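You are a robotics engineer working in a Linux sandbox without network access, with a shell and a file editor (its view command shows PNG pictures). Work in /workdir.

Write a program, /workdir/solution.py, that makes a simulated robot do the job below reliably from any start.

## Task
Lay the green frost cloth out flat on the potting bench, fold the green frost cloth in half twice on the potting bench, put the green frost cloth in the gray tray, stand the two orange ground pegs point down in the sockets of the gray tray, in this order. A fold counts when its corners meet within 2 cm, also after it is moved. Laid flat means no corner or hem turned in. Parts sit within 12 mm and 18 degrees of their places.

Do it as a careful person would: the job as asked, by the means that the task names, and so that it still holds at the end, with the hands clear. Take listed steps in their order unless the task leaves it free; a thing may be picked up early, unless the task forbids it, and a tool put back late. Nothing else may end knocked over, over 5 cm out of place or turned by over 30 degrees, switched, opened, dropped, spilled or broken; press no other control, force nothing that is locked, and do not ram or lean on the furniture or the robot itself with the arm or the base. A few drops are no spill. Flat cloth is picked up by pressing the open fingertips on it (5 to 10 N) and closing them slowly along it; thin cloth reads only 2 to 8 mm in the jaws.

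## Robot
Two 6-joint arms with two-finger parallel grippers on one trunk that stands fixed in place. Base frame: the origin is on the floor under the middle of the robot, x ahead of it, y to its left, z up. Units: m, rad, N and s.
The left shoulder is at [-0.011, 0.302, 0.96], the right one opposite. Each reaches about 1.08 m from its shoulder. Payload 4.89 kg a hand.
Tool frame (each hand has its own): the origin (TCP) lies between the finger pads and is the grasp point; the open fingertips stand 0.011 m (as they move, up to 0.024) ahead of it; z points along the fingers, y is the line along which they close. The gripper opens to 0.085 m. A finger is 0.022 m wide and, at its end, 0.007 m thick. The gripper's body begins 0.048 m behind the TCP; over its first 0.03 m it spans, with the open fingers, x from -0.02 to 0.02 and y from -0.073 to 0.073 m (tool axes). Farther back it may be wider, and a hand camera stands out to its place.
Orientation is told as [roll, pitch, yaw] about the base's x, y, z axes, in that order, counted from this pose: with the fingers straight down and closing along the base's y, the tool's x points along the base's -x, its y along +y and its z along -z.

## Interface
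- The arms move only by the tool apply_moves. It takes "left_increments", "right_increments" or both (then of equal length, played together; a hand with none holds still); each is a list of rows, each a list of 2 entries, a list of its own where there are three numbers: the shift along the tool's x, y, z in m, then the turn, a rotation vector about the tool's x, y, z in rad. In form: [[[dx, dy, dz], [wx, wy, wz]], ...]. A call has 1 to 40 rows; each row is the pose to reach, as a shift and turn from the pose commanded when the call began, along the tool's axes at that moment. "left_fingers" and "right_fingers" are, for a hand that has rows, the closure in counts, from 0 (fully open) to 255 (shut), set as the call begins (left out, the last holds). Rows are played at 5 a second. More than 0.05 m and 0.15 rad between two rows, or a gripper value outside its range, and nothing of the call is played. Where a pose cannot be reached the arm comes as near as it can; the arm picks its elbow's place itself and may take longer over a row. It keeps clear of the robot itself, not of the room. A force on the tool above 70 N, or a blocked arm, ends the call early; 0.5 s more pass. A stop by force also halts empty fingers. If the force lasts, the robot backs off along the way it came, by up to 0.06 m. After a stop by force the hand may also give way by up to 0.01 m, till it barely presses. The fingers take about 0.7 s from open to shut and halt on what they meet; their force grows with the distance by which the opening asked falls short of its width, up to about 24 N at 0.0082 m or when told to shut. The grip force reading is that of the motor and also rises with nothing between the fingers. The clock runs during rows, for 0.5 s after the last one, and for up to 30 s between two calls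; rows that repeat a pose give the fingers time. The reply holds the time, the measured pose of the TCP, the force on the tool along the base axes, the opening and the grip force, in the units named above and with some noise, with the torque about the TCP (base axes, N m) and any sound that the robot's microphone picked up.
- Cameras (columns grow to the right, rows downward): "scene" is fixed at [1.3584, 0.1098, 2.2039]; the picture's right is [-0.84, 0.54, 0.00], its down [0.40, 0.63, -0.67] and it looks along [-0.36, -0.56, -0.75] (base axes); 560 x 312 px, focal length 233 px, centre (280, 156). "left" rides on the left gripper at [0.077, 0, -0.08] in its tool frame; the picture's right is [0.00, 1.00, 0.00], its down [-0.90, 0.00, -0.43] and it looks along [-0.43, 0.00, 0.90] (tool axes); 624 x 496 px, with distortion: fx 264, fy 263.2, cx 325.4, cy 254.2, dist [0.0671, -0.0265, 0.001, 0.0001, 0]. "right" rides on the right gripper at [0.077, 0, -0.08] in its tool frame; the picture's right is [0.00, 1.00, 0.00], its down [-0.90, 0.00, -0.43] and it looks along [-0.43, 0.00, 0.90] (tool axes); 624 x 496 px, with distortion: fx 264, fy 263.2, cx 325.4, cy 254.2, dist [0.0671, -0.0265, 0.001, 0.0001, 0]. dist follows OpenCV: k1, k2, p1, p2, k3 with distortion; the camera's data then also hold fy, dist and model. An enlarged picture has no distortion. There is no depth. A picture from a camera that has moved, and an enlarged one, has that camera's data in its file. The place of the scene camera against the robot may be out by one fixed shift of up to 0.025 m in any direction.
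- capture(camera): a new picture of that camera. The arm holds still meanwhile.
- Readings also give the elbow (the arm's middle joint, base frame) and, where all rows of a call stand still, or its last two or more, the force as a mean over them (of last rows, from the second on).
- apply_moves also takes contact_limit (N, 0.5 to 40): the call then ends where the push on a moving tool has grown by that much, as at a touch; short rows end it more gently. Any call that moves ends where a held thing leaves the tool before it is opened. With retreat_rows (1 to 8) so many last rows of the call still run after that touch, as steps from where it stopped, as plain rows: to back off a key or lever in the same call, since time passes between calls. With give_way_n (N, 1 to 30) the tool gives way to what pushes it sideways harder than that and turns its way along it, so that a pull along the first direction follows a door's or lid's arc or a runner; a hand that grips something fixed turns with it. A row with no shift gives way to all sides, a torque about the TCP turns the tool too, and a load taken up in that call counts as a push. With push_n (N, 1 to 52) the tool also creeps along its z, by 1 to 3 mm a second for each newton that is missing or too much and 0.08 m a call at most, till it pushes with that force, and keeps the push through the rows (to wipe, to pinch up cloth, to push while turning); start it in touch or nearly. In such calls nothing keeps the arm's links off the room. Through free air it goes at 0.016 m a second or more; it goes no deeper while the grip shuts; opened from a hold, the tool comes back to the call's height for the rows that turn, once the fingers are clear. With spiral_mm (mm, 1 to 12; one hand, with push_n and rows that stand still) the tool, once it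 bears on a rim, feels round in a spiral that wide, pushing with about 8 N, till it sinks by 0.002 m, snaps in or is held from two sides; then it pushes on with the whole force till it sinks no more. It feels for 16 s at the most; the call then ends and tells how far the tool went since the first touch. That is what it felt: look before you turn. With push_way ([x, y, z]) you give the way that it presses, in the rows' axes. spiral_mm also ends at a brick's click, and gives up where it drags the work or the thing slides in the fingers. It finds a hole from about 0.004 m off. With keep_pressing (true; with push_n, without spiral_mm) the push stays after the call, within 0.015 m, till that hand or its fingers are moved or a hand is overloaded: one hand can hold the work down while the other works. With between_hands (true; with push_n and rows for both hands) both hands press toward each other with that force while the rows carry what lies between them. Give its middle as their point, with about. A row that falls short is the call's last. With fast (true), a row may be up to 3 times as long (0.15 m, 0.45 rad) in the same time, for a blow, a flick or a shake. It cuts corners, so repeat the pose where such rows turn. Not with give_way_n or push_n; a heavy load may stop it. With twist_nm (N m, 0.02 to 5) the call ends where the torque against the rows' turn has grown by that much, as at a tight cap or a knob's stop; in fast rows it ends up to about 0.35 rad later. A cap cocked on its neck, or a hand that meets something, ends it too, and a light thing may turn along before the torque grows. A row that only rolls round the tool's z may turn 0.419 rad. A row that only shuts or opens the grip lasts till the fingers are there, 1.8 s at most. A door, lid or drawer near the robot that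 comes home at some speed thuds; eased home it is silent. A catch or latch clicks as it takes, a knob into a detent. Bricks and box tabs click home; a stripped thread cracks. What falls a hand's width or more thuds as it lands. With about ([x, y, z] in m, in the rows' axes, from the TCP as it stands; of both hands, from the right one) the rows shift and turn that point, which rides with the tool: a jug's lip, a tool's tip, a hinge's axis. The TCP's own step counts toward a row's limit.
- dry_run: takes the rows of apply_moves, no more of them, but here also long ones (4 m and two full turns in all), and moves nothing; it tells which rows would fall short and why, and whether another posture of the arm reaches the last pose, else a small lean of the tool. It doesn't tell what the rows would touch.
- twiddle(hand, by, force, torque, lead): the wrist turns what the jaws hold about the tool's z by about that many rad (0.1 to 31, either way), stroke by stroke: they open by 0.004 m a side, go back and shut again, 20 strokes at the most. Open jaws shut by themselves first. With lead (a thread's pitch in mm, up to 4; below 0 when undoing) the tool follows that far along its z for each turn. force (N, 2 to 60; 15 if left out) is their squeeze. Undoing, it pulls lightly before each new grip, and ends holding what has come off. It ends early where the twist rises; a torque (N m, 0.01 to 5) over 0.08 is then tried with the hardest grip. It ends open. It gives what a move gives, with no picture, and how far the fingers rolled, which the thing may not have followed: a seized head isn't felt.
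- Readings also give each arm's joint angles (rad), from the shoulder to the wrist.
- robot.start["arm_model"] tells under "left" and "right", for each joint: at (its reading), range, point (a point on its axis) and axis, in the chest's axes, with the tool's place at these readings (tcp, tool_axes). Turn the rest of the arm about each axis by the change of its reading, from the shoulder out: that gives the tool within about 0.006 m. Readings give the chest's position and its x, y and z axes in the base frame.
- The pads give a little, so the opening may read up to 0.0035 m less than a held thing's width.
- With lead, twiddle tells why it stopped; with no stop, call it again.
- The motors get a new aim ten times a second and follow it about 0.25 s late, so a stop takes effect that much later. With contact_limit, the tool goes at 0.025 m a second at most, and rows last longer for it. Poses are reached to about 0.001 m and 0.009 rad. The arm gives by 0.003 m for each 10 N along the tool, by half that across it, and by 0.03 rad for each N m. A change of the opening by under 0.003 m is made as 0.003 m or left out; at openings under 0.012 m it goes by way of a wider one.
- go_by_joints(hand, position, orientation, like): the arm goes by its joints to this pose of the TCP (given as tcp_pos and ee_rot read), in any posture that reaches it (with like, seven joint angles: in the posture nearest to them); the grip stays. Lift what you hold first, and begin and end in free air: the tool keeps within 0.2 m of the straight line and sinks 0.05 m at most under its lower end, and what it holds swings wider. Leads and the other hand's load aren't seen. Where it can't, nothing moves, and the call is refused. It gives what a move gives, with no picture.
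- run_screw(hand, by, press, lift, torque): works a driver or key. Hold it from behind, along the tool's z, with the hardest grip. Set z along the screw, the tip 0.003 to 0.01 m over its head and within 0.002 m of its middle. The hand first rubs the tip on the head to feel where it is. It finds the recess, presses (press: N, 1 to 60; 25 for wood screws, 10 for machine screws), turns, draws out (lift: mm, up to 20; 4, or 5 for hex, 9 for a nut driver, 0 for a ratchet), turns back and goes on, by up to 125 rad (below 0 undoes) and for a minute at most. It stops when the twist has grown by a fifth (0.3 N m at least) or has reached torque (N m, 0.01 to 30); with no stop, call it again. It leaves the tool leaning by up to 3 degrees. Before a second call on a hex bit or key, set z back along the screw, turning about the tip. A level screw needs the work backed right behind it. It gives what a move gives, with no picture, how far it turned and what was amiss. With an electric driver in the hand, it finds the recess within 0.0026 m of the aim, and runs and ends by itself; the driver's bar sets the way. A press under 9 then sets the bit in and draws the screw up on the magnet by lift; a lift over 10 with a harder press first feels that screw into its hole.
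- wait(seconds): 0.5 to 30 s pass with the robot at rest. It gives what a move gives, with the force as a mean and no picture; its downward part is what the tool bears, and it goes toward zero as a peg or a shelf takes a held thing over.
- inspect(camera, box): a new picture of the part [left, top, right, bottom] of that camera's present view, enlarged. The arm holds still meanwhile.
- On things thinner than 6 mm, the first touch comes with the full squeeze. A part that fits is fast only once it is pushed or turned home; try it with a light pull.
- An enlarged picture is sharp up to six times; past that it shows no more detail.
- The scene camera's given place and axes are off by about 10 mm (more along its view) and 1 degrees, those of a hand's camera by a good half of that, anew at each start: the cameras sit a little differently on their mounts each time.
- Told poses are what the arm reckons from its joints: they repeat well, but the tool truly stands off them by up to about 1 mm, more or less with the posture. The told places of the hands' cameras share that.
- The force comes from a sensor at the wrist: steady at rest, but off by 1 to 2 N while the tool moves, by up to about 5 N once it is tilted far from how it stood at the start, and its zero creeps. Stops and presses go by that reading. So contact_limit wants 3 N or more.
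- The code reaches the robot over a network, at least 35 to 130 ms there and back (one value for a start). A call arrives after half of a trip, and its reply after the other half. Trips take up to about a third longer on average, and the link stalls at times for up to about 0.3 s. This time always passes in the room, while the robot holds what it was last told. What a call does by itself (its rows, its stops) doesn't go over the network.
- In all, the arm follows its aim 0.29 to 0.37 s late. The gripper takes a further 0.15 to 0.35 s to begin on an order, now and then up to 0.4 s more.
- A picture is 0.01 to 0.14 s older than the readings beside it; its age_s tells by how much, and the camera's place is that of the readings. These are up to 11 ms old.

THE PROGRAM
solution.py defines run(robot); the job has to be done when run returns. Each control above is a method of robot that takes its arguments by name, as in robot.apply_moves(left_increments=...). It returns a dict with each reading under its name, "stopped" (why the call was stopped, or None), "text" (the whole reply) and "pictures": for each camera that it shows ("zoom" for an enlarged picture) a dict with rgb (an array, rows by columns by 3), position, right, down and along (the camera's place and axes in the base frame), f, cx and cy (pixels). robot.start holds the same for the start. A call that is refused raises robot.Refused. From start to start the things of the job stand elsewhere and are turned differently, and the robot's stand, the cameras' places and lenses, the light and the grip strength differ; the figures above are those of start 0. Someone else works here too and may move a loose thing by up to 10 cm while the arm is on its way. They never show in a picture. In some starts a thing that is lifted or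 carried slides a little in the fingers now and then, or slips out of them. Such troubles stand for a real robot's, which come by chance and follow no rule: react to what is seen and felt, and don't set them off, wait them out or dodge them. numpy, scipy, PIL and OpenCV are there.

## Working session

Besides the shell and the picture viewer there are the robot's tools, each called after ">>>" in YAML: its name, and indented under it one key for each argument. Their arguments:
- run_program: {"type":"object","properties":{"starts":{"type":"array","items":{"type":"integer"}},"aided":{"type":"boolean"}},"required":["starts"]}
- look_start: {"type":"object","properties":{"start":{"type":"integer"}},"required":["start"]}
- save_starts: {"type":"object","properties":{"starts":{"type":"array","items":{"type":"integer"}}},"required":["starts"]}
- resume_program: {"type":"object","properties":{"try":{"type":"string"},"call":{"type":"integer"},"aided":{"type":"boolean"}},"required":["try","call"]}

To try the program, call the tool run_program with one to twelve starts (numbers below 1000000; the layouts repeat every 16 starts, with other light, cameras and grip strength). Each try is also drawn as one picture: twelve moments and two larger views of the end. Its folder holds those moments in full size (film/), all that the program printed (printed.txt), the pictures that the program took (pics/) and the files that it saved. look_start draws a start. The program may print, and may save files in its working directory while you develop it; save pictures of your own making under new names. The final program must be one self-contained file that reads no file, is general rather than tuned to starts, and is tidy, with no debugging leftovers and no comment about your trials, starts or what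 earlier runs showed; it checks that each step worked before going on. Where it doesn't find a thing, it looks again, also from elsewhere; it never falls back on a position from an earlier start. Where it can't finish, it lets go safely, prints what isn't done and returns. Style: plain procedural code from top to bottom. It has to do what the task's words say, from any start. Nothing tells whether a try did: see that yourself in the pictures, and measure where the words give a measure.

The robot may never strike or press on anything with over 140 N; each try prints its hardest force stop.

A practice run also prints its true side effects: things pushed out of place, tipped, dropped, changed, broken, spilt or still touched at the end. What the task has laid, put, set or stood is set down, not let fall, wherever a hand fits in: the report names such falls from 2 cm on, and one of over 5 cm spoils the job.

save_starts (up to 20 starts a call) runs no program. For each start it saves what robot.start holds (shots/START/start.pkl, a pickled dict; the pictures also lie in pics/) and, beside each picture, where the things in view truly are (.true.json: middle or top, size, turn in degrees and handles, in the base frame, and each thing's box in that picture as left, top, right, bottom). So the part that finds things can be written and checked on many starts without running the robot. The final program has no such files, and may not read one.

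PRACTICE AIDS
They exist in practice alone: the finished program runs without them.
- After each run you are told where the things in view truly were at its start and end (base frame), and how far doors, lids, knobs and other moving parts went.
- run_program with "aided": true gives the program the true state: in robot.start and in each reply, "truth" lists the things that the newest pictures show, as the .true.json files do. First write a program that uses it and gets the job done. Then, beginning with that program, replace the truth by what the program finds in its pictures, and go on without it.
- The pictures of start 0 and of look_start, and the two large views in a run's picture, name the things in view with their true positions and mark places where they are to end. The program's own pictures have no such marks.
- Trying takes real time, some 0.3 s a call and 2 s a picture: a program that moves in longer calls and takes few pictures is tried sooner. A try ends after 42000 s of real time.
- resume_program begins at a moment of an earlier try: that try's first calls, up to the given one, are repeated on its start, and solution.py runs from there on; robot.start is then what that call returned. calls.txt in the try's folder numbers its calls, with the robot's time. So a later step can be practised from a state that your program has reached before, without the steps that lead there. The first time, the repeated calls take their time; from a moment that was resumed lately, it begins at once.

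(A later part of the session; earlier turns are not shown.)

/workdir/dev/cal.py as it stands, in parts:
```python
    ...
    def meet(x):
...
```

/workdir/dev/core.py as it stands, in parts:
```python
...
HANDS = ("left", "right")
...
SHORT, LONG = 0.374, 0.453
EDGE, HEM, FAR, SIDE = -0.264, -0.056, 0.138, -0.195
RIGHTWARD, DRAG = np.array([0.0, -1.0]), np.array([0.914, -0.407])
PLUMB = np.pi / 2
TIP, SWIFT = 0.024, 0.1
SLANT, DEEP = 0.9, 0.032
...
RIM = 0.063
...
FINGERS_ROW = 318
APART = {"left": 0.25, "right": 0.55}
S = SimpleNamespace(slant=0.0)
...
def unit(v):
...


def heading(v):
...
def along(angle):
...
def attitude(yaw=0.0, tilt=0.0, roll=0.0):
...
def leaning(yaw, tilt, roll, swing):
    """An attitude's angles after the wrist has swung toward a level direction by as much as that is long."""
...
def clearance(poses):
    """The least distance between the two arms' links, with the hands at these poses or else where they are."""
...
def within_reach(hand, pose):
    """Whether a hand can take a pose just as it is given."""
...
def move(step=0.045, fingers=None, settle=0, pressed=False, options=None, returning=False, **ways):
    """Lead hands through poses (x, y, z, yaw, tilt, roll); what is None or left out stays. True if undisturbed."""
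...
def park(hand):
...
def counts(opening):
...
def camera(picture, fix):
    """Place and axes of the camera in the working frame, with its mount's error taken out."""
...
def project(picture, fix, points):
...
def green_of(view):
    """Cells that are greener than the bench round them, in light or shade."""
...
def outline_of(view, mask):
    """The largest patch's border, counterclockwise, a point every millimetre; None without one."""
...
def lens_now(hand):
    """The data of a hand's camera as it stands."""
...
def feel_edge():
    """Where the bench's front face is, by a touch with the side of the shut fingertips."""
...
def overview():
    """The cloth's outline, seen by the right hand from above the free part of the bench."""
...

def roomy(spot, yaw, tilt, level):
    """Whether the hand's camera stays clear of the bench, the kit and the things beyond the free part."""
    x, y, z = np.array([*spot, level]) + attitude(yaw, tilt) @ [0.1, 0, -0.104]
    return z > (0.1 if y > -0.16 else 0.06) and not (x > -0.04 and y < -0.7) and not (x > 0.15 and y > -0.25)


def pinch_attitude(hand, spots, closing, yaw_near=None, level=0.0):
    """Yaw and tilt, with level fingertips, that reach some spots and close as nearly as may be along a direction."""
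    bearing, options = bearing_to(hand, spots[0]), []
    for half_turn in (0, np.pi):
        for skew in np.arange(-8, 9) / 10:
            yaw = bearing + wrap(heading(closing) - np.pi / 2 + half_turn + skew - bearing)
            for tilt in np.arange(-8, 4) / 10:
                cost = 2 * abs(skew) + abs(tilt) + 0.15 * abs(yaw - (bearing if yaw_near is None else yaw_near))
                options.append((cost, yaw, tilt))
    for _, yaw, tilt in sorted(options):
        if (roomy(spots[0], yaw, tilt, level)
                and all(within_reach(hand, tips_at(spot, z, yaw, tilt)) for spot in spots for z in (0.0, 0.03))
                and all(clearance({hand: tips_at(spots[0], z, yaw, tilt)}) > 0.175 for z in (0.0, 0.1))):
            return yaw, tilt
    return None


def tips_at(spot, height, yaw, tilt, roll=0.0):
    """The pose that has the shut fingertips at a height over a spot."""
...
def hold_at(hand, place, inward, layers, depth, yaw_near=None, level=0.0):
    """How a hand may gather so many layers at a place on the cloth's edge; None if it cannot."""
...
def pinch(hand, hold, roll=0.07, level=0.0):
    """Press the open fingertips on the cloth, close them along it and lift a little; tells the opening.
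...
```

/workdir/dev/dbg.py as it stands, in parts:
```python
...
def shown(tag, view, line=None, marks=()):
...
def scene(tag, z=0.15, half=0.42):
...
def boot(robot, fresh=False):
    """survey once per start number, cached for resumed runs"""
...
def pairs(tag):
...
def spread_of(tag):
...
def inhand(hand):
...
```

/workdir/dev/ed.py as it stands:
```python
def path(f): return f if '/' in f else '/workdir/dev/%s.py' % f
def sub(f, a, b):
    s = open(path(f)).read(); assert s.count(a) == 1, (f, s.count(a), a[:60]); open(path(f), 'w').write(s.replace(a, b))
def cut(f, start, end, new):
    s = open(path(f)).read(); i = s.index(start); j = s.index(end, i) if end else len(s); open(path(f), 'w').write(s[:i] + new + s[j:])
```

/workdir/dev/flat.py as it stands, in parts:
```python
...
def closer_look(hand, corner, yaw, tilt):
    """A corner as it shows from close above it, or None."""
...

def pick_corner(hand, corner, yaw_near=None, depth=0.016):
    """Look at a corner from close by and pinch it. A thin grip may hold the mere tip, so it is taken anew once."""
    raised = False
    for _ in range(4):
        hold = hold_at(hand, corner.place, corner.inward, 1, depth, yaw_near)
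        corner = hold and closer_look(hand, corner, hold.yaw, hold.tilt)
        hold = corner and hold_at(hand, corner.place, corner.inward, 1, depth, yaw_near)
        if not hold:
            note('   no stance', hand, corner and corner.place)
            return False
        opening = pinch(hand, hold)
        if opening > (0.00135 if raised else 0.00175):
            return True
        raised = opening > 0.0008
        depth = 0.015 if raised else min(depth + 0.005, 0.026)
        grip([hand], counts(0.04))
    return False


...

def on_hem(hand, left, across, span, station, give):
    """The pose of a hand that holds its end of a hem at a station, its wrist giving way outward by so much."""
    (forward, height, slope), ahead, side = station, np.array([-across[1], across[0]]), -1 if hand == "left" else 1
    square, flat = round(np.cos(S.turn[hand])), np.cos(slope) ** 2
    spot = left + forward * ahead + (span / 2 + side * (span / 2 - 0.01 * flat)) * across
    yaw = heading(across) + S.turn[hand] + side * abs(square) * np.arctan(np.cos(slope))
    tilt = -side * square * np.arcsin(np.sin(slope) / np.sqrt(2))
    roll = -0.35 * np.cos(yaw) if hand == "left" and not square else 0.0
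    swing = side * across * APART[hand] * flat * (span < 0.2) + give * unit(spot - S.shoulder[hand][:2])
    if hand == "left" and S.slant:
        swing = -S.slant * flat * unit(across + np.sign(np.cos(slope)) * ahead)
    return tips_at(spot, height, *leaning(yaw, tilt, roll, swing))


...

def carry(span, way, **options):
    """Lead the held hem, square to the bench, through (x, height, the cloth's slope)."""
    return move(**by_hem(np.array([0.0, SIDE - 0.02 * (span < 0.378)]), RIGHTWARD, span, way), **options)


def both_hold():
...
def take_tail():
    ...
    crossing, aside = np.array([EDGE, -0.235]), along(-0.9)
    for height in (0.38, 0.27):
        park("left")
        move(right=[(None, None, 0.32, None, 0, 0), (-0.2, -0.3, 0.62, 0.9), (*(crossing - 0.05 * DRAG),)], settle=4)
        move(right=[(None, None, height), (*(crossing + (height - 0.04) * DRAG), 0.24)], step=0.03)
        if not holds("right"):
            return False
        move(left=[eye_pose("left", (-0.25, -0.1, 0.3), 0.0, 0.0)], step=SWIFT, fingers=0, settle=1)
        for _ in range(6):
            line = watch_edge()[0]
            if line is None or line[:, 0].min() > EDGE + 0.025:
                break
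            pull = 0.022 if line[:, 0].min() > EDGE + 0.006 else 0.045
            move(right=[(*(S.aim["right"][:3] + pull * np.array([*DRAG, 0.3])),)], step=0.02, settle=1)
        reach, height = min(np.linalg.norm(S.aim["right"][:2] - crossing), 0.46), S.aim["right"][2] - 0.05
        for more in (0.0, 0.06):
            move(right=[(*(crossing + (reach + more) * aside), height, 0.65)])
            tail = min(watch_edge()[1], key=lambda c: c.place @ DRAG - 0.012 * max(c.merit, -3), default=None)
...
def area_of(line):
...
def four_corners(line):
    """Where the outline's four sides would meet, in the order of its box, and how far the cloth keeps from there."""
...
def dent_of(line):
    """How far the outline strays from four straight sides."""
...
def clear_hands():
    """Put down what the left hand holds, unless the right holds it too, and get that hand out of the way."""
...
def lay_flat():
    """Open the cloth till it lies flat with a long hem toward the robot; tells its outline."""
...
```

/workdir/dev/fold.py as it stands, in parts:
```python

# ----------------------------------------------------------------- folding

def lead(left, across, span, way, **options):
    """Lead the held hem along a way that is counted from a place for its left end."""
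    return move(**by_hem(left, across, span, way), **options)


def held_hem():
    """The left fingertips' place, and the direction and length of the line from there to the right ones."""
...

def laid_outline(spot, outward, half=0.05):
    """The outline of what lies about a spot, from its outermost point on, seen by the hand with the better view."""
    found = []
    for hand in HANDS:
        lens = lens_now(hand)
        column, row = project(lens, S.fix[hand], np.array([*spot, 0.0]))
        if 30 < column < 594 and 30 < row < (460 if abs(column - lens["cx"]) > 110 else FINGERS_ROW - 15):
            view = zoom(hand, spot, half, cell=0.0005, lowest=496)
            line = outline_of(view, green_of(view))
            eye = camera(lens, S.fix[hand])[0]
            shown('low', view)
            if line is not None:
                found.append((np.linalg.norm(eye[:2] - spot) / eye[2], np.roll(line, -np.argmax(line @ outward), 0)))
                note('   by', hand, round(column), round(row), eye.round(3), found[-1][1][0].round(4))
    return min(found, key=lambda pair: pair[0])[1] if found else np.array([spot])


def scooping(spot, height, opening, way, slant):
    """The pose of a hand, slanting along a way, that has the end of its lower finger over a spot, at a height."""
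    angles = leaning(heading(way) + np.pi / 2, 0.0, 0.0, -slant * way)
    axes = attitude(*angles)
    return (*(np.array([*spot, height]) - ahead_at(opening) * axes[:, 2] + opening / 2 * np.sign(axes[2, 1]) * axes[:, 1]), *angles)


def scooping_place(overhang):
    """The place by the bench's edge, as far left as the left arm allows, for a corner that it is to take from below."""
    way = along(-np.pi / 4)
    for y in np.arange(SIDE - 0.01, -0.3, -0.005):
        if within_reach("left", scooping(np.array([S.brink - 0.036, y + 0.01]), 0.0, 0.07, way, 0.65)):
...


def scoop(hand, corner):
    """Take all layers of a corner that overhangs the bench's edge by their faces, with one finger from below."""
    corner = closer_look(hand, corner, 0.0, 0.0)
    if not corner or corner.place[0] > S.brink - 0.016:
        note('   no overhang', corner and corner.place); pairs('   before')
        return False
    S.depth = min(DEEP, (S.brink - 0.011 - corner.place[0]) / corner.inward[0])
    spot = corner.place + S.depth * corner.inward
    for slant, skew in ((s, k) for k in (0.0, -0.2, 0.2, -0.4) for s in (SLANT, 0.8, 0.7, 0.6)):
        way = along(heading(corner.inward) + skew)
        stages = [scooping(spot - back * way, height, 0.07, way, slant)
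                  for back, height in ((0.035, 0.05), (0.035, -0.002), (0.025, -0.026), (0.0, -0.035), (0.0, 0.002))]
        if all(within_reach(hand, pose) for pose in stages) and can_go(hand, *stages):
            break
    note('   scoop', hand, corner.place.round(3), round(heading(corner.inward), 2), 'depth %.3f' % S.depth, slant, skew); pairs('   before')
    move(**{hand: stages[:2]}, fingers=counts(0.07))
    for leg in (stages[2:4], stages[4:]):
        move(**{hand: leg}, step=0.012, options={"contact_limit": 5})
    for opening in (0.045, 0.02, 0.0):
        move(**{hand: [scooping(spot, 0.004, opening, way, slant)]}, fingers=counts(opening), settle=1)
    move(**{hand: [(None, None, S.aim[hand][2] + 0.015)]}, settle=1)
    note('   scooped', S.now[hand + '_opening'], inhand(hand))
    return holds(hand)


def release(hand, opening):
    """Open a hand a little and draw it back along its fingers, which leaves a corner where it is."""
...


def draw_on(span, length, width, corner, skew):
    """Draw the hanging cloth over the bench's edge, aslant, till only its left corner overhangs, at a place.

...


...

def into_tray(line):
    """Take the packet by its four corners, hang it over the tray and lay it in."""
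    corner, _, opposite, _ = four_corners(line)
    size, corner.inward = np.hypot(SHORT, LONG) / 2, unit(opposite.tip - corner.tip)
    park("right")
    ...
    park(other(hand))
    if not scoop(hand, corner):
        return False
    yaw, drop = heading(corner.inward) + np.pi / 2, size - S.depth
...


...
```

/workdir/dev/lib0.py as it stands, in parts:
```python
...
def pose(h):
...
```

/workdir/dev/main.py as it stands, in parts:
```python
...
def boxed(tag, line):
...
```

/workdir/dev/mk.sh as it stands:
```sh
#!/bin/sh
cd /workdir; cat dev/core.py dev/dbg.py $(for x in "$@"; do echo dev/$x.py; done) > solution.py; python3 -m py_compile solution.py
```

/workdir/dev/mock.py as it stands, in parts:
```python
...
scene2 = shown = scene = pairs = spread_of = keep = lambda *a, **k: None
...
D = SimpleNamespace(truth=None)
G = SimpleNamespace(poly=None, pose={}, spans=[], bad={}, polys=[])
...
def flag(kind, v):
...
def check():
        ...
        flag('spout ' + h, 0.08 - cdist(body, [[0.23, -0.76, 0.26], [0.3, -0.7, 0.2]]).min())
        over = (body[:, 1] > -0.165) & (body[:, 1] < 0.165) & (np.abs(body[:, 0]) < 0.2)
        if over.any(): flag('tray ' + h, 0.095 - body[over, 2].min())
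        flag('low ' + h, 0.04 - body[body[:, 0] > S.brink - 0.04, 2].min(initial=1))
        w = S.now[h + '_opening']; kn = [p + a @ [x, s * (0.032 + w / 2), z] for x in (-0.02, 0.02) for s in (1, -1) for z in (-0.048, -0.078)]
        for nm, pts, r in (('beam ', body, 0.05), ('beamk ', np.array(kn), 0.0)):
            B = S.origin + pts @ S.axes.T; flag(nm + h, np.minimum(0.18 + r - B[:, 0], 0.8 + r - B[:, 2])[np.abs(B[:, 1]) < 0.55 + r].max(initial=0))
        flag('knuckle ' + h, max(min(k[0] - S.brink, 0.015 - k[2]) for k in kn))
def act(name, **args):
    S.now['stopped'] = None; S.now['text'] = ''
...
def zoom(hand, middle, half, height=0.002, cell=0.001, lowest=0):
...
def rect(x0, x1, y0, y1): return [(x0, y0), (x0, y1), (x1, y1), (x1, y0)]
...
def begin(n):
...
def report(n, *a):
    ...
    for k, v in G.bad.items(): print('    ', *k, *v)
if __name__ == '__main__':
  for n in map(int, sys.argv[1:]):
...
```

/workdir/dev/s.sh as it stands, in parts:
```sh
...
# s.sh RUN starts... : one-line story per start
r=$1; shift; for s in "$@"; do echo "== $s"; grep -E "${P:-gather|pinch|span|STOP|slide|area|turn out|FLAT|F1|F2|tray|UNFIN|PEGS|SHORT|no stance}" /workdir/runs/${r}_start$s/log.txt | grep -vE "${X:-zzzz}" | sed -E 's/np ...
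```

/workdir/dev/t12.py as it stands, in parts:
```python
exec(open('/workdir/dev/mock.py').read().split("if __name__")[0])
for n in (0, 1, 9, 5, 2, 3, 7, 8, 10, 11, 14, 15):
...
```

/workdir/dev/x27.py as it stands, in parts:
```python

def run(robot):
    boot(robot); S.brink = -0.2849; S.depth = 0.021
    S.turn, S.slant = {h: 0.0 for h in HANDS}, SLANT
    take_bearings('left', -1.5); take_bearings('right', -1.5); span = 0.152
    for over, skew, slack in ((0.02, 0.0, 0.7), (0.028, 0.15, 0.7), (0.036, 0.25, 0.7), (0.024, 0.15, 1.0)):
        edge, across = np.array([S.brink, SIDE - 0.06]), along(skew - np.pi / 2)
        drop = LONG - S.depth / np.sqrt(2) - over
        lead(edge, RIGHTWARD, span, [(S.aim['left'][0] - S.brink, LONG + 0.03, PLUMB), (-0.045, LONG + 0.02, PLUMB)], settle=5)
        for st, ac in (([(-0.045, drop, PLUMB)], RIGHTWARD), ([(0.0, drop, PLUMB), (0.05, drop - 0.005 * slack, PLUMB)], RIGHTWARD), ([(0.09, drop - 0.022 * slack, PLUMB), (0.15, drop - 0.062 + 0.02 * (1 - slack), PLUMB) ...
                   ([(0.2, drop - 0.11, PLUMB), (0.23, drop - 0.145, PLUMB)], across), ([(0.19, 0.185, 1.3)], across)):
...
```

```bash
cd /workdir; cp dev/fold.py dev/fold_078.py; python3 - <<'E'
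exec(open('dev/ed.py').read())
cut('fold', 'def laid_outline', 'def scooping(', '''def side_edge(spot):
    """Where the left side of the cloth that lies about a spot runs, seen by the hand with the better view."""
    found = []
    for hand in HANDS:
        lens = lens_now(hand)
        column, row = project(lens, S.fix[hand], np.array([*spot, 0.0]))
        if 30 < column < 594 and 30 < row < (460 if abs(column - lens["cx"]) > 110 else FINGERS_ROW - 15):
            view = zoom(hand, spot, 0.06, cell=0.0005, lowest=496)
            line = outline_of(view, green_of(view) * (np.abs(view.x - spot[0]) < 0.012))
            eye = camera(lens, S.fix[hand])[0]
            shown('low', view)
            if line is not None:
                found.append((abs(eye[1] - spot[1]) / eye[2], line[:, 1].max()))
                note('   by', hand, round(column), round(row), eye.round(3), found[-1][1].round(4))
    return min(found)[1] if found else spot[1]


''')
cut('fold', 'def scooping_place', 'def scoop(', '''def scooping_line():
    """How far left by the bench's edge the left arm can still take a corner from below."""
    for y in np.arange(SIDE - 0.01, -0.3, -0.005):
        if within_reach("left", scooping(np.array([S.brink - 0.036, y + 0.01]), 0.0, 0.07, along(-np.pi / 4), 0.65)):
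            break
    return y


''')
cut('fold', 'def scoop(', 'def release', '''def scoop(hand, corner):
    """Take a corner that overhangs the bench's edge by its faces, with one finger from below; tells the opening."""
    corner = closer_look(hand, corner, 0.0, 0.0)
    if not corner or corner.place[0] > S.brink - 0.012:
        note('   no overhang', corner and corner.place); pairs('   before')
        return 0.0
    S.depth = np.clip((S.brink - 0.011 - corner.place[0]) / corner.inward[0], 0.0, DEEP)
    spot = corner.place + S.depth * corner.inward
    for slant, skew in ((s, k) for k in (0.0, -0.2, 0.2, -0.4) for s in (SLANT, 0.8, 0.7, 0.6)):
        way = along(heading(corner.inward) + skew)
        stages = [scooping(spot - back * way, height, 0.07, way, slant) for back, height in
                  ((0.035, 0.05), (0.035, -0.002), (0.025, -0.028), (0.0, -0.037), (0.0, -0.018), (0.007, -0.003), (0.0, 0.002))]
        if all(within_reach(hand, pose) for pose in stages) and can_go(hand, *stages):
            break
    note('   scoop', hand, corner.place.round(3), round(heading(corner.inward), 2), 'depth %.3f' % S.depth, slant, skew); pairs('   before')
    move(**{hand: stages[:2]}, fingers=counts(0.07))
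    for leg in (stages[2:4], stages[4:]):
        move(**{hand: leg}, step=0.012, options={"contact_limit": 5})
    for opening in (0.045, 0.02, 0.0):
        move(**{hand: [scooping(spot, 0.004, opening, way, slant)]}, fingers=counts(opening), settle=1)
    move(**{hand: [(None, None, S.aim[hand][2] + 0.015)]}, settle=1)
    note('   scooped', S.now[hand + '_opening'], inhand(hand))
    return S.now[hand + "_opening"]


''')
cut('fold', 'def draw_on', 'def into_tray', '''def take_middles(line):
    """Pinch up the middles of the two short hems, drawing the cloth nearer first if the left arm falls short."""
    for _ in range(4):
        near_left, far_left, far_right, near_right = (c.tip for c in four_corners(line))
        ahead = unit(far_left + far_right - near_left - near_right)
        inside = 0.012 * np.array([ahead[1], -ahead[0]])
        left = far_left + SHORT / 2 * unit(near_left - far_left) + inside
        right = far_right + SHORT / 2 * unit(near_right - far_right) - inside
        for nearer in np.arange(0, 0.3, 0.01):
            hold = hold_at("left", left - [nearer, 0.0], ahead, 1, 0.0, np.pi / 2)
            if hold and abs(along(hold.yaw) @ ahead) < 0.31:
                break
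        if nearer == 0:
            first = hold_at("right", right, ahead, 1, 0.0, -np.pi / 2)
            return first and pinch("right", first, 0.0) > 0.0014 and pinch("left", hold, 0.0) > 0.0014
        start = np.maximum((near_left + near_right) / 2 + [0.03, 0.0], [S.brink + 0.055, -1.0])
        slide("right", start, np.array([max(-nearer - 0.008, S.brink + 0.015 - start[0]), 0.0]))
        line = overview()
    return False


def by_ridge(left, across, way, stances):
    """Ways for the hands that hold a ridge from its left end on, through (distance ahead, height, the wrists' lean)."""
    ahead = np.array([-across[1], across[0]])
    return {h: [tips_at(left + run * ahead + offset * across, height,
                        *leaning(heading(across) + turn, tilt, 0.0, lean * ahead * (0.4 if h == "left" else 1.0)))
                for run, height, lean in way] for h, (offset, turn, tilt) in stances.items()}


def first_fold(line):
    """Lift the flat cloth along its middle, so that its halves hang together, and draw it on again over the edge."""
    if not take_middles(line):
        return False
    left, across, span = held_hem()
    stances = {h: (span * (h == "right"), np.pi * round((S.aim[h][3] - heading(across)) / np.pi), S.aim[h][4]) for h in HANDS}
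    move(**by_ridge(left, across, [(0.0, 0.08, 0.0), (-0.04, 0.2, 0.0)], stances), step=0.03)
    left, across = np.array([S.brink - 0.023, scooping_line() - 0.012]), along(0.05 - np.pi / 2)
    move(**by_ridge(left, across, [(-0.025, 0.2, 0.0)], stances), step=0.035, settle=4); scene('hang', 0.1, 0.33)
    move(**by_ridge(left, across, [(-0.025, 0.13, 0.0), (0.04, 0.11, 0.2), (0.11, 0.06, 0.5), (0.16, 0.02, 0.7)], stances),
         step=0.02, settle=1)
    held = both_hold()
    release("right", 0.03)
    release("left", 0.03)
    clear_hands()
    return held


def folded_to(length):
    """The corners of the cloth if it lies half its breadth by so long, else None."""
    line = overview()
    corners = four_corners(line); boxed('FOLD', line)
    return corners if abs(area_of(line) / (length * SHORT / 2) - 1) < 0.09 and dent_of(line) < 0.025 else None


def take_end(loose, closed):
    """Hang the strip by the two corners of its left end; tells the hands' distance, or None."""
    park("right")
    if scoop("left", loose) < 0.0019 or not pick_corner("right", closed, -0.8, 0.018, 2):
        return None
    S.turn, S.slant = {h: 0.0 for h in HANDS}, SLANT
    left, across, span = held_hem()
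    lead(left + [0.03, 0.0], along(-0.6), span, [(0.0, 0.15, 2.2)], step=0.04)
    left, top = np.array([-0.2, SIDE - 0.05]), [(0.0, LONG + 0.03, PLUMB)]
    lead(left, RIGHTWARD, span, top)
    lead(left, RIGHTWARD, SHORT / 2 - 0.02, top, step=0.0008, options={"contact_limit": 3})
    span = held_hem()[2] - 0.003
    scene('hang', 0.25, 0.42); note('span %.3f' % span, [(S.now[h + '_opening'], inhand(h)) for h in HANDS])
    return span if both_hold() else None


def second_fold():
    """Let the strip's lower end just over the bench's edge, lay half of it down and bring the held end back on that."""
    corners = folded_to(LONG)
    span = corners and take_end(*corners[:2])
    if not span:
        return False
    left, drop = np.array([S.brink, min(scooping_line(), SIDE - 0.06)]), LONG - S.depth / np.sqrt(2) - 0.016
    lead(left, RIGHTWARD, span, [(-0.04, LONG + 0.02, PLUMB)], settle=5)
    lead(left, RIGHTWARD, span, [(run, drop - fall, PLUMB) for run, fall in LETTING_OVER], step=0.02)
    left[0] -= 0.023
    way = [(run, np.sqrt(0.19 ** 2 - (LONG / 2 - run) ** 2), np.arccos((LONG / 2 - run) / 0.19) - 0.1) for run in (0.22, 0.16, 0.12, 0.06)]
    lead(left, RIGHTWARD, span, way[:3], step=0.025, settle=1)
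    if not both_hold():
        return False
    left[1], reach = side_edge(np.array([S.brink + 0.018, left[1] + 0.012])), (S.depth + 0.007) / np.sqrt(2)
    pairs('look')
    lead(left + (reach - 0.01) * RIGHTWARD, RIGHTWARD, span + 0.008, [way[3], (reach + 0.018, 0.03, 0.2), (reach, 0.014, 0.2)],
         step=0.02, settle=1)
    scene2('rel', [*(left + 0.09 * RIGHTWARD), 0.0], 0.2); note('   in', inhand('left'), '|', inhand('right'))
    held = both_hold()
    release("right", 0.045)
    release("left", 0.025)
    clear_hands()
    return held


''')
sub('fold', '''def into_tray(line):
    """Take the packet by its four corners, hang it over the tray and lay it in."""
    corner, _, opposite, _ = four_corners(line)
''', '''def into_tray():
    """Take the packet by its four corners, hang it over the tray and lay it in."""
    corners = folded_to(LONG / 2); spread_of('F2')
    if not corners:
        return False
    corner, _, opposite, _ = corners
''')
sub('fold', "    if not scoop(hand, corner):\n", "    if scoop(hand, corner) < 0.002:\n")
sub('fold', "\n\n# ----------------------------------------------------------------- folding\n", '''

# ----------------------------------------------------------------- folding

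LETTING_OVER = ((-0.04, 0.0), (0.0, 0.0), (0.05, 0.0035), (0.09, 0.015), (0.15, 0.056), (0.2, 0.11), (0.225, 0.145))

''')
sub('flat', 'def pick_corner(hand, corner, yaw_near=None, depth=0.016):', 'def pick_corner(hand, corner, yaw_near=None, depth=0.016, layers=1):')
sub('flat', '''        if opening > (0.00135 if raised else 0.00175):''', '''        if opening > (0.00135 if raised else 0.00175) + 0.0003 * (layers - 1):''')
cut('main', 'def run(robot):', None, '''def run(robot):
    boot(robot); D.t0 = S.now['time']; D.cap = 620; S.brink = feel_edge()
    try:
        line = lay_flat()
        boxed('FLAT', line)
        note('RESULT', first_fold(line) and second_fold() and into_tray())
    except Unfinished as e:
        note('UNFINISHED', e)
''')
E
cat > dev/mock2.py <<'E'
exec(open('/workdir/dev/mock.py').read().split("if __name__")[0])
snap = lambda h: {'rgb': 0}
oblique = boxed = lambda *a: None
can_go = lambda *a: True
slide0 = slide
def slide(hand, start, shift):
    slide0(hand, start, shift); G.poly = np.array(G.poly) + shift; r.append(('slide', shift.round(3)))
import re
for n in map(int, sys.argv[1:]):
    begin(n); D.thick = 0; r = []
    note = lambda *a: r.append(' '.join(map(str, a))) if re.search('no stance|unseen|scoop$' + '|by' * (len(sys.argv) < 4), str(a[0])) else None
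    G.poly = rect(-0.235, 0.139, -0.633, -0.18); line = overview(); G.bad = {}; G.spans = [0.425]; r.append(first_fold(line))
    y = scooping_line(); G.poly = rect(S.brink - 0.023, S.brink + 0.164, y - LONG, y); G.spans = [0.16]; D.thick = 1; r.append(second_fold())
    y = min(y, -0.245); G.poly = rect(S.brink - 0.023, S.brink + 0.203, y - 0.187, y); r.append(into_tray())
    report(n, re.sub(r' +', ' ', str(r)))
E
python3 dev/mock2.py 14 0 1 9 5 11 10 15
```

```text
14 t 131 [True, ' scoop left [-0.303 -0.205] -0.79 depth 0.018 0.9 0.0', True, ' scoop left [-0.303 -0.245] -0.79 depth 0.018 0.9 0.0', True]
     low left scoop<take_end 0.005 [[-0.29, -0.22, 0.0], [-0.25, -0.8, 0.36]]
     low left scoop<into_tray 0.005 [[-0.29, -0.26, 0.0], [-0.25, -0.8, 0.36]]
0 t 135 [True, ' scoop left [-0.303 -0.205] -0.79 depth 0.018 0.9 0.0', True, ' scoop right [-0.303 -0.245] -0.79 depth 0.018 0.9 0.0', True]
     tray left pinch<take_middles 0.045 [[-0.05, -0.18, 0.01], [-0.05, -0.62, 0.03]]
     tray left first_fold 0.021 [[-0.14, -0.19, 0.04], [-0.11, -0.64, 0.04]]
     tray left release<first_fold 0.021 [[-0.14, -0.19, 0.04], [-0.11, -0.64, 0.05]]
     low left scoop<take_end 0.005 [[-0.29, -0.22, 0.0], [-0.25, -0.8, 0.36]]
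     tray right pinch<pick_corner 0.001 [[-0.3, -0.2, 0.03], [-0.13, -0.22, 0.01]]
     low right scoop<into_tray 0.005 [[-0.45, 0.67, 0.36], [-0.29, -0.26, 0.0]]
1 t 160 [('slide', array([-0.059, 0. ])), ('slide', array([-0.018, 0. ])), True, ' scoop left [-0.303 -0.205] -0.79 depth 0.018 0.9 0.0', True, ' scoop right [-0.303 -0.245] -0.79 depth 0.018 0.9 0.0', True]
     tray left pinch<take_middles 0.053 [[-0.13, -0.17, 0.01], [-0.12, -0.62, 0.03]]
     tray left first_fold 0.024 [[-0.15, -0.19, 0.04], [-0.11, -0.64, 0.04]]
     arms first_fold 0.049 [[-0.33, -0.2, 0.22], [-0.31, -0.65, 0.22]]
     tray left release<first_fold 0.024 [[-0.15, -0.19, 0.04], [-0.11, -0.64, 0.05]]
     low left scoop<take_end 0.005 [[-0.29, -0.22, 0.0], [-0.15, -0.8, 0.36]]
     low right scoop<into_tray 0.005 [[-0.45, 0.51, 0.36], [-0.29, -0.26, 0.0]]
9 t 149 [('slide', array([-0.059, 0. ])), True, ' scoop left [-0.303 -0.205] -0.79 depth 0.018 0.9 0.0', True, ' scoop right [-0.303 -0.245] -0.79 depth 0.018 0.9 0.0', True]
     tray left pinch<take_middles 0.045 [[-0.11, -0.17, 0.01], [-0.11, -0.62, 0.04]]
     tray left first_fold 0.023 [[-0.14, -0.19, 0.04], [-0.11, -0.64, 0.04]]
     tray left release<first_fold 0.023 [[-0.14, -0.19, 0.04], [-0.11, -0.64, 0.05]]
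     low left scoop<take_end 0.005 [[-0.29, -0.22, 0.0], [-0.15, -0.8, 0.36]]
     low right scoop<into_tray 0.005 [[-0.45, 0.41, 0.36], [-0.29, -0.26, 0.0]]
5 t 131 [True, ' scoop left [-0.303 -0.205] -0.79 depth 0.018 0.9 0.0', True, ' scoop left [-0.303 -0.245] -0.79 depth 0.018 0.9 0.0', True]
     low left scoop<take_end 0.005 [[-0.29, -0.22, 0.0], [-0.25, -0.8, 0.36]]
     low left scoop<into_tray 0.005 [[-0.29, -0.26, 0.0], [-0.25, -0.8, 0.36]]
11 t 139 [True, ' scoop left [-0.303 -0.255] -0.79 depth 0.018 0.6 0.0', True, ' scoop left [-0.303 -0.255] -0.79 depth 0.018 0.6 0.0', True]
     beam left scoop<take_end 0.01 [[-0.28, -0.27, -0.0], [-0.13, -0.8, 0.36]]
     strain left park<clear_hands 0.005 [[-0.16, 0.12, 0.27], [-0.27, -0.47, 0.11]]
     beam left scoop<into_tray 0.01 [[-0.28, -0.27, -0.0], [-0.13, -0.8, 0.36]]
10 t 130 [True, ' scoop left [-0.303 -0.205] -0.79 depth 0.018 0.7 0.0', True, ' scoop left [-0.303 -0.245] -0.79 depth 0.018 0.8 0.0', True]
     low left scoop<take_end 0.001 [[-0.29, -0.22, 0.0], [-0.25, -0.8, 0.36]]
     low left scoop<into_tray 0.003 [[-0.29, -0.26, 0.0], [-0.25, -0.8, 0.36]]
15 t 132 [True, ' scoop left [-0.303 -0.205] -0.79 depth 0.018 0.9 0.0', True, ' scoop left [-0.303 -0.245] -0.79 depth 0.018 0.9 0.0', True]
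     low left scoop<take_end 0.005 [[-0.29, -0.22, 0.0], [-0.25, -0.8, 0.36]]
     low left scoop<into_tray 0.005 [[-0.29, -0.26, 0.0], [-0.25, -0.8, 0.36]]
```

```bash
cd /workdir; python3 - <<'E'
exec(open('dev/ed.py').read())
cut('core', 'def roomy(', 'def pinch_attitude', '''def roomy(spot, yaw, tilt, level):
    """Whether the hand and its camera stay clear of the bench, the kit and the things beyond the free part."""
    tips, axes = np.array([*spot, level]), attitude(yaw, tilt)
    x, y, z = tips + axes @ [0.1, 0, -0.104]
    body = tips + np.array([(a, b, -c) for a in (-0.03, 0.03) for b in (-0.06, 0.06) for c in (0.075, 0.1, 0.13)]) @ axes.T
    in_tray = (np.abs(body) < (0.15, 0.13, RIM + 0.008)).all(1).any() and not level
    return z > (0.1 if y > -0.16 else 0.06) and not (in_tray or x > -0.04 and y < -0.7 or x > 0.15 and y > -0.25)


''')
sub('fold', '''        start = np.maximum((near_left + near_right) / 2 + [0.03, 0.0], [S.brink + 0.055, -1.0])
        slide("right", start, np.array([max(-nearer - 0.008, S.brink + 0.015 - start[0]), 0.0]))
''', '''        start = np.maximum((near_left + near_right) / 2 + [0.025, 0.0], [S.brink + 0.065, -1.0])
        slide("right", start, np.array([max(-nearer - 0.012, S.brink + 0.015 - start[0]), 0.0]))
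''')
sub('fold', "    for _ in range(4):\n        near_left", "    for _ in range(6):\n        near_left")
sub('fold', '''    move(**by_ridge(left, across, [(0.0, 0.08, 0.0), (-0.04, 0.2, 0.0)], stances), step=0.03)
    left, across = np.array([S.brink - 0.023, scooping_line() - 0.012]), along(0.05 - np.pi / 2)
    move(**by_ridge(left, across, [(-0.025, 0.2, 0.0)], stances), step=0.035, settle=4); scene('hang', 0.1, 0.33)
    move(**by_ridge(left, across, [(-0.025, 0.13, 0.0), (0.04, 0.11, 0.2), (0.11, 0.06, 0.5), (0.16, 0.02, 0.7)], stances),
         step=0.02, settle=1)
''', '''    move(**by_ridge(left, across, [(0.0, 0.08, 0.0), (0.0, 0.2, 0.0)], stances), step=0.03)
    left = np.array([S.brink - 0.023, min(scooping_line(), SIDE - 0.02) - 0.012])
    move(**by_ridge(left, RIGHTWARD, [(-0.007, 0.2, 0.0)], stances), step=0.035, settle=4); scene('hang', 0.1, 0.33)
    move(**by_ridge(left, RIGHTWARD, [(-0.007, 0.13, 0.0)], stances), step=0.03)
    move(**by_ridge(left, along(0.05 - np.pi / 2), [(0.04, 0.11, 0.2), (0.11, 0.06, 0.5), (0.16, 0.02, 0.7)], stances),
         step=0.02, settle=1)
''')
sub('mock', '''        over = (body[:, 1] > -0.165) & (body[:, 1] < 0.165) & (np.abs(body[:, 0]) < 0.2)
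        if over.any(): flag('tray ' + h, 0.095 - body[over, 2].min())
''', '''        w = S.now[h + '_opening']
        hull = np.array([p + a @ [x, y, z] for z, rx, ry in ((-0.048, 0.02, 0.032 + w / 2), (-0.078, 0.025, 0.032 + w / 2), (-0.11, 0.035, 0.045), (-0.15, 0.04, 0.04)) for x in (-rx, rx) for y in (-ry, 0, ry)] + [p + a @ [0.1, y, -0.08] for y in (-0.025, 0.025)])
        flag('tray ' + h, np.minimum(np.minimum(0.15 - np.abs(hull[:, 0]), 0.13 - np.abs(hull[:, 1])), 0.07 - hull[:, 2]).max())
        flag('pegs ' + h, np.minimum(np.minimum(0.03 - np.abs(hull[:, 0] + 0.227), 0.125 - np.abs(hull[:, 1])), 0.045 - hull[:, 2]).max())
''')
sub('mock', "0.04 - body[body[:, 0] > S.brink - 0.04, 2]", "0.034 - body[body[:, 0] > S.brink - 0.04, 2]")
E
sed -i 's/note = lambda/pinch0 = globals().setdefault("pinch0", pinch); pinch = lambda h, hold, *a: (r.append((h[0], round(hold.yaw, 1), hold.tilt, hold.place.round(2).tolist())), pinch0(h, hold, *a))[1]\n    note = lambda/' dev/mock2.py; python3 dev/mock2.py 14 0 1 9 5 11 | sed 's/np.float64//g'
```

```text
14 t 131 [('r', (-1.6), (0.0), [-0.05, -0.62]), ('l', (1.6), (0.0), [-0.05, -0.19]), True, ' scoop left [-0.303 -0.205] -0.79 depth 0.018 0.9 0.0', ('r', (-0.8), (0.0), [-0.12, -0.2]), True, ' scoop left [-0.303 -0.245] -0.79 depth 0.018 0.9 0.0', True]
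0 t 145 [('slide', array([-0.054, 0. ])), ('r', (-1.6), (0.0), [-0.1, -0.62]), ('l', (1.6), (-0.4), [-0.1, -0.19]), True, ' scoop left [-0.303 -0.205] -0.79 depth 0.018 0.9 0.0', ('r', (-0.8), (0.0), [-0.12, -0.2]), True, ' scoop right [-0.303 -0.245] -0.79 depth 0.018 0.9 0.0', True]
1 t 170 [('slide', array([-0.054, 0. ])), ('slide', array([-0.05, 0. ])), ('slide', array([-0.042, 0. ])), ('r', (-1.6), (0.0), [-0.19, -0.62]), ('l', (1.6), (-0.3), [-0.19, -0.19]), True, ' scoop left [-0.303 -0.205] -0.79 depth 0.018 0.9 0.0', ('r', (-0.8), (0.0), [-0.12, -0.2]), True, ' scoop right [-0.303 -0.245] -0.79 depth 0.018 0.9 0.0', True]
     arms first_fold 0.142 [[-0.31, -0.22, 0.22], [-0.31, -0.66, 0.22]]
9 t 169 [('slide', array([-0.054, 0. ])), ('slide', array([-0.05, 0. ])), ('slide', array([-0.022, 0. ])), ('r', (-1.6), (0.0), [-0.17, -0.62]), ('l', (1.6), (-0.3), [-0.17, -0.19]), True, ' scoop left [-0.303 -0.205] -0.79 depth 0.018 0.9 0.0', ('r', (-0.8), (0.0), [-0.12, -0.2]), True, ' scoop right [-0.303 -0.245] -0.79 depth 0.018 0.9 0.0', True]
     arms first_fold 0.009 [[-0.31, -0.22, 0.22], [-0.31, -0.66, 0.22]]
5 t 132 [('r', (-1.6), (0.0), [-0.05, -0.62]), ('l', (1.6), (-0.1), [-0.05, -0.19]), True, ' scoop left [-0.303 -0.205] -0.79 depth 0.018 0.9 0.0', ('r', (-0.8), (0.0), [-0.12, -0.2]), True, ' scoop left [-0.303 -0.245] -0.79 depth 0.018 0.9 0.0', True]
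11 t 139 [('r', (-1.6), (0.0), [-0.05, -0.62]), ('l', (1.6), (0.0), [-0.05, -0.19]), True, ' scoop left [-0.303 -0.255] -0.79 depth 0.018 0.6 0.0', ('r', (-0.8), (0.0), [-0.12, -0.25]), True, ' scoop left [-0.303 -0.255] -0.79 depth 0.018 0.6 0.0', True]
     beam left scoop<take_end 0.01 [[-0.28, -0.27, -0.0], [-0.13, -0.8, 0.36]]
     strain left park<clear_hands 0.005 [[-0.16, 0.12, 0.27], [-0.27, -0.47, 0.11]]
     beam left scoop<into_tray 0.01 [[-0.28, -0.27, -0.0], [-0.13, -0.8, 0.36]]
```

```bash
cd /workdir; python3 - <<'E'
exec(open('dev/ed.py').read())
cut('flat', 'def on_hem', 'def carry', '''def together(pose_of, way):
    """Both hands' ways through some stations, the right wrist giving way outward where the arms would meet."""
    def giving(pose, give):
        tips = np.array(pose[:3]) + TIP * attitude(*pose[3:])[:, 2]
        return tips_at(tips[:2], tips[2], *leaning(*pose[3:], give * unit(tips[:2] - S.shoulder["right"][:2])))

    stations = [max(({"left": pose_of("left", *station), "right": giving(pose_of("right", *station), give)}
                     for give in (0.0, 0.2, 0.4, 0.6, 0.8)), key=lambda poses: min(clearance(poses), 0.18)) for station in way]
    return {h: [poses[h] for poses in stations] for h in HANDS}


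def by_hem(left, across, span, way):
    """Ways for the hands that hold a hem from its left end on, through (distance ahead, height, the cloth's slope)."""
    ahead = np.array([-across[1], across[0]])

    def pose_of(hand, run, height, slope):
        side, square, flat = -1 if hand == "left" else 1, round(np.cos(S.turn[hand])), np.cos(slope) ** 2
        spot = left + run * ahead + (span / 2 + side * (span / 2 - 0.01 * flat)) * across
        yaw = heading(across) + S.turn[hand] + side * abs(square) * np.arctan(np.cos(slope))
        tilt = -side * square * np.arcsin(np.sin(slope) / np.sqrt(2))
        roll = -0.35 * np.cos(yaw) if hand == "left" and not square else 0.0
        swing = side * across * APART[hand] * flat * (span < 0.2)
        if hand == "left" and S.slant:
            swing = -S.slant * flat * unit(across + np.sign(np.cos(slope)) * ahead)
        return tips_at(spot, height, *leaning(yaw, tilt, roll, swing))

    return together(pose_of, way)


''')
cut('fold', 'def by_ridge', 'def first_fold', '''def by_ridge(left, across, way, stances):
    """Ways for the hands that hold a ridge from its left end on, through (distance ahead, height, the wrists' lean)."""
    ahead = np.array([-across[1], across[0]])

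    def pose_of(hand, run, height, lean):
        offset, turn, tilt = stances[hand]
        swing = lean * ahead * (0.4 if hand == "left" else 1.0)
        return tips_at(left + run * ahead + offset * across, height, *leaning(heading(across) + turn, tilt, 0.0, swing))

    return together(pose_of, way)


''')
E
python3 dev/mock2.py 14 0 1 9 | sed 's/np.float64//g' | cut -c1-150
```

```text
14 t 131 [('r', (-1.6), (0.0), [-0.05, -0.62]), ('l', (1.6), (0.0), [-0.05, -0.19]), True, ' scoop left [-0.303 -0.205] -0.79 depth 0.018 0.9 0.0', ('
0 t 145 [('slide', array([-0.054, 0. ])), ('r', (-1.6), (0.0), [-0.1, -0.62]), ('l', (1.6), (-0.4), [-0.1, -0.19]), True, ' scoop left [-0.303 -0.205]
1 t 170 [('slide', array([-0.054, 0. ])), ('slide', array([-0.05, 0. ])), ('slide', array([-0.042, 0. ])), ('r', (-1.6), (0.0), [-0.19, -0.62]), ('l',
9 t 169 [('slide', array([-0.054, 0. ])), ('slide', array([-0.05, 0. ])), ('slide', array([-0.022, 0. ])), ('r', (-1.6), (0.0), [-0.17, -0.62]), ('l',
```

```bash
cd /workdir; dev/mk.sh flat fold main
```

```text
(no output)
```

>>> resume_program:
  try: "071_start14"
  call: 104
  aided: true

```text
start 14: the program ran to its end; ended at 375 s after 85 calls; force stops 0; side effects: none; picture: runs/082_start14/film.png
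truly, at the start (base frame, m): green frost cloth middle [0.789, -0.185, 0.828], its own corners [[0.78, -0.066, 0.801], [0.687, -0.142, 0.816], [0.849, -0.288, 0.807], [0.803, -0.12, 0.839]], 16% lying open; potting bench top [1.11, 0.41, 0.8], turned -90.0 degrees; gray tray top [0.864, 0.25, 0.817], turned -90.0 degrees; orange ground peg middle [0.637, 0.318, 0.82], turned 180.0 degrees; orange ground peg middle [0.637, 0.182, 0.82], turned 0.0 degrees; frost kit board middle [0.812, 0.25, 0.806], turned -90.0 degrees; gray tray middle [0.851, 0.25, 0.838], turned -90.0 degrees
truly, at the end (base frame, m): green frost cloth middle [0.666, -0.067, 0.803], its own corners [[0.563, 0.021, 0.801], [0.567, 0.024, 0.791], [0.56, 0.009, 0.792], [0.574, 0.019, 0.784]], 27% lying open; potting bench top [1.11, 0.41, 0.8], turned -90.0 degrees; gray tray top [0.864, 0.25, 0.817], turned -90.0 degrees; orange ground peg middle [0.637, 0.318, 0.82], turned 180.0 degrees; orange ground peg middle [0.637, 0.182, 0.82], turned 0.0 degrees; frost kit board middle [0.812, 0.25, 0.806], turned -90.0 degrees; small spray bottle trigger middle [0.93, -0.564, 0.98], turned to -0.0 degrees (shut 0.0, open 20.0); gray tray middle [0.851, 0.25, 0.838], turned -90.0 degrees; small spray bottle middle [0.92, -0.535, 0.912], turned 110.0 degrees
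truly, parts that move: small spray bottle trigger turns from 0 (shut) to 20 (open) degrees: -0 at the start, -0 to -0 on the way, -0 at the end
```

```bash
cd /workdir; cat runs/082_start14/log.txt | cut -c1-170; dev/v.sh 082 '0[3-9]_|1._' 7 280
```

```text
  220 brink -0.2849 [-1.1, -0.3, 0.2]
  228 over open 1.0 [[176,-191,1],[-192,-198,14],[-191,-646,1],[176,-637,19]]
  228 area 1.00 gaps [5, 5, 2, 4] dent 5 T 1.0
  228 FLAT box [[-196,-191],[177,-189],[181,-643],[-192,-645]] sides [373. 454. 373. 454.] gaps [5, 5, 2, 4] dent 5 area 0.998
  238    pinch right 0.0 0.0022 k3 165
  252    pinch left 0.0 0.003 k1 162
  258 hang open 0.1 [[-309,-216,31],[-322,-221,32],[-320,-670,33],[-290,-660,37]]
  276 over open 0.5 [[-308,-218,-18],[-315,-224,-5],[-289,-671,3],[-292,-671,1]]
  276 FOLD box [[-298,-213],[-130,-205],[-105,-658],[-292,-672]] sides [168. 454. 188. 460.] gaps [4, 3, 3, 4] dent 13 area 0.488
  281    scoop left [-0.311 -0.218] -0.68 depth 0.020 0.9 0.0
  281    before K [[-308,-218,-18],[-315,-224,-5],[-289,-671,3],[-292,-671,1]] d [ 16. 448.   4. 454.]
  296    scooped 0.0022 k0(4,1,-19) k1(8,-0,-21)
  305    pinch right 0.018 0.0019 k0 162
  316    pinch right 0.015 0.0019 k0 165
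  325 hang open 0.05 [[-200,-233,494],[-201,-225,491],[-198,-240,40],[-175,-231,50]]
  325 span 0.154 [(0.0022, 'k0(2,0,-17) k1(10,-1,-21)'), (0.0019, '')]
  336    by left 163 159 [-0.139 -0.144  0.191] -0.2285
  336    by right 324 179 [-0.191 -0.43   0.283] -0.2255
  336 look K [[-186,-247,171],[-182,-239,168],[-306,-240,-7],[-293,-230,-16]] d [  9. 214.  19. 216.]
  339 rel open 0.26 [[-297,-234,26],[-291,-226,27],[-306,-241,-7],[-293,-230,-16]]
  339    in k0(1,-0,-18) k1(10,-1,-21) k2(-7,-27,3) k3(11,-32,8) | 
  353 over open 0.27 [[-305,-229,1],[-299,-223,-8],[-306,-240,-7],[-292,-230,-16]]
  353 FOLD box [[-309,-216],[-78,-221],[-90,-414],[-316,-414]] sides [231. 194. 226. 198.] gaps [12, 2, 2, 9] dent 9 area 0.261
  353 F2 K [[-305,-229,1],[-299,-223,-8],[-306,-240,-7],[-292,-230,-16]] max3 21 max2 18
  361    scoop left [-0.3   -0.222] -0.9 depth 0.007 0.9 0.0
  361    before K [[-305,-229,1],[-299,-223,-8],[-306,-240,-7],[-292,-230,-16]] d [12. 18. 19. 21.]
  375    scooped 0.0 k0(6,17,8) k1(1,25,15) k2(15,19,20) k3(-2,25,26)
  375 RESULT False
(560, 2205, 3)
```

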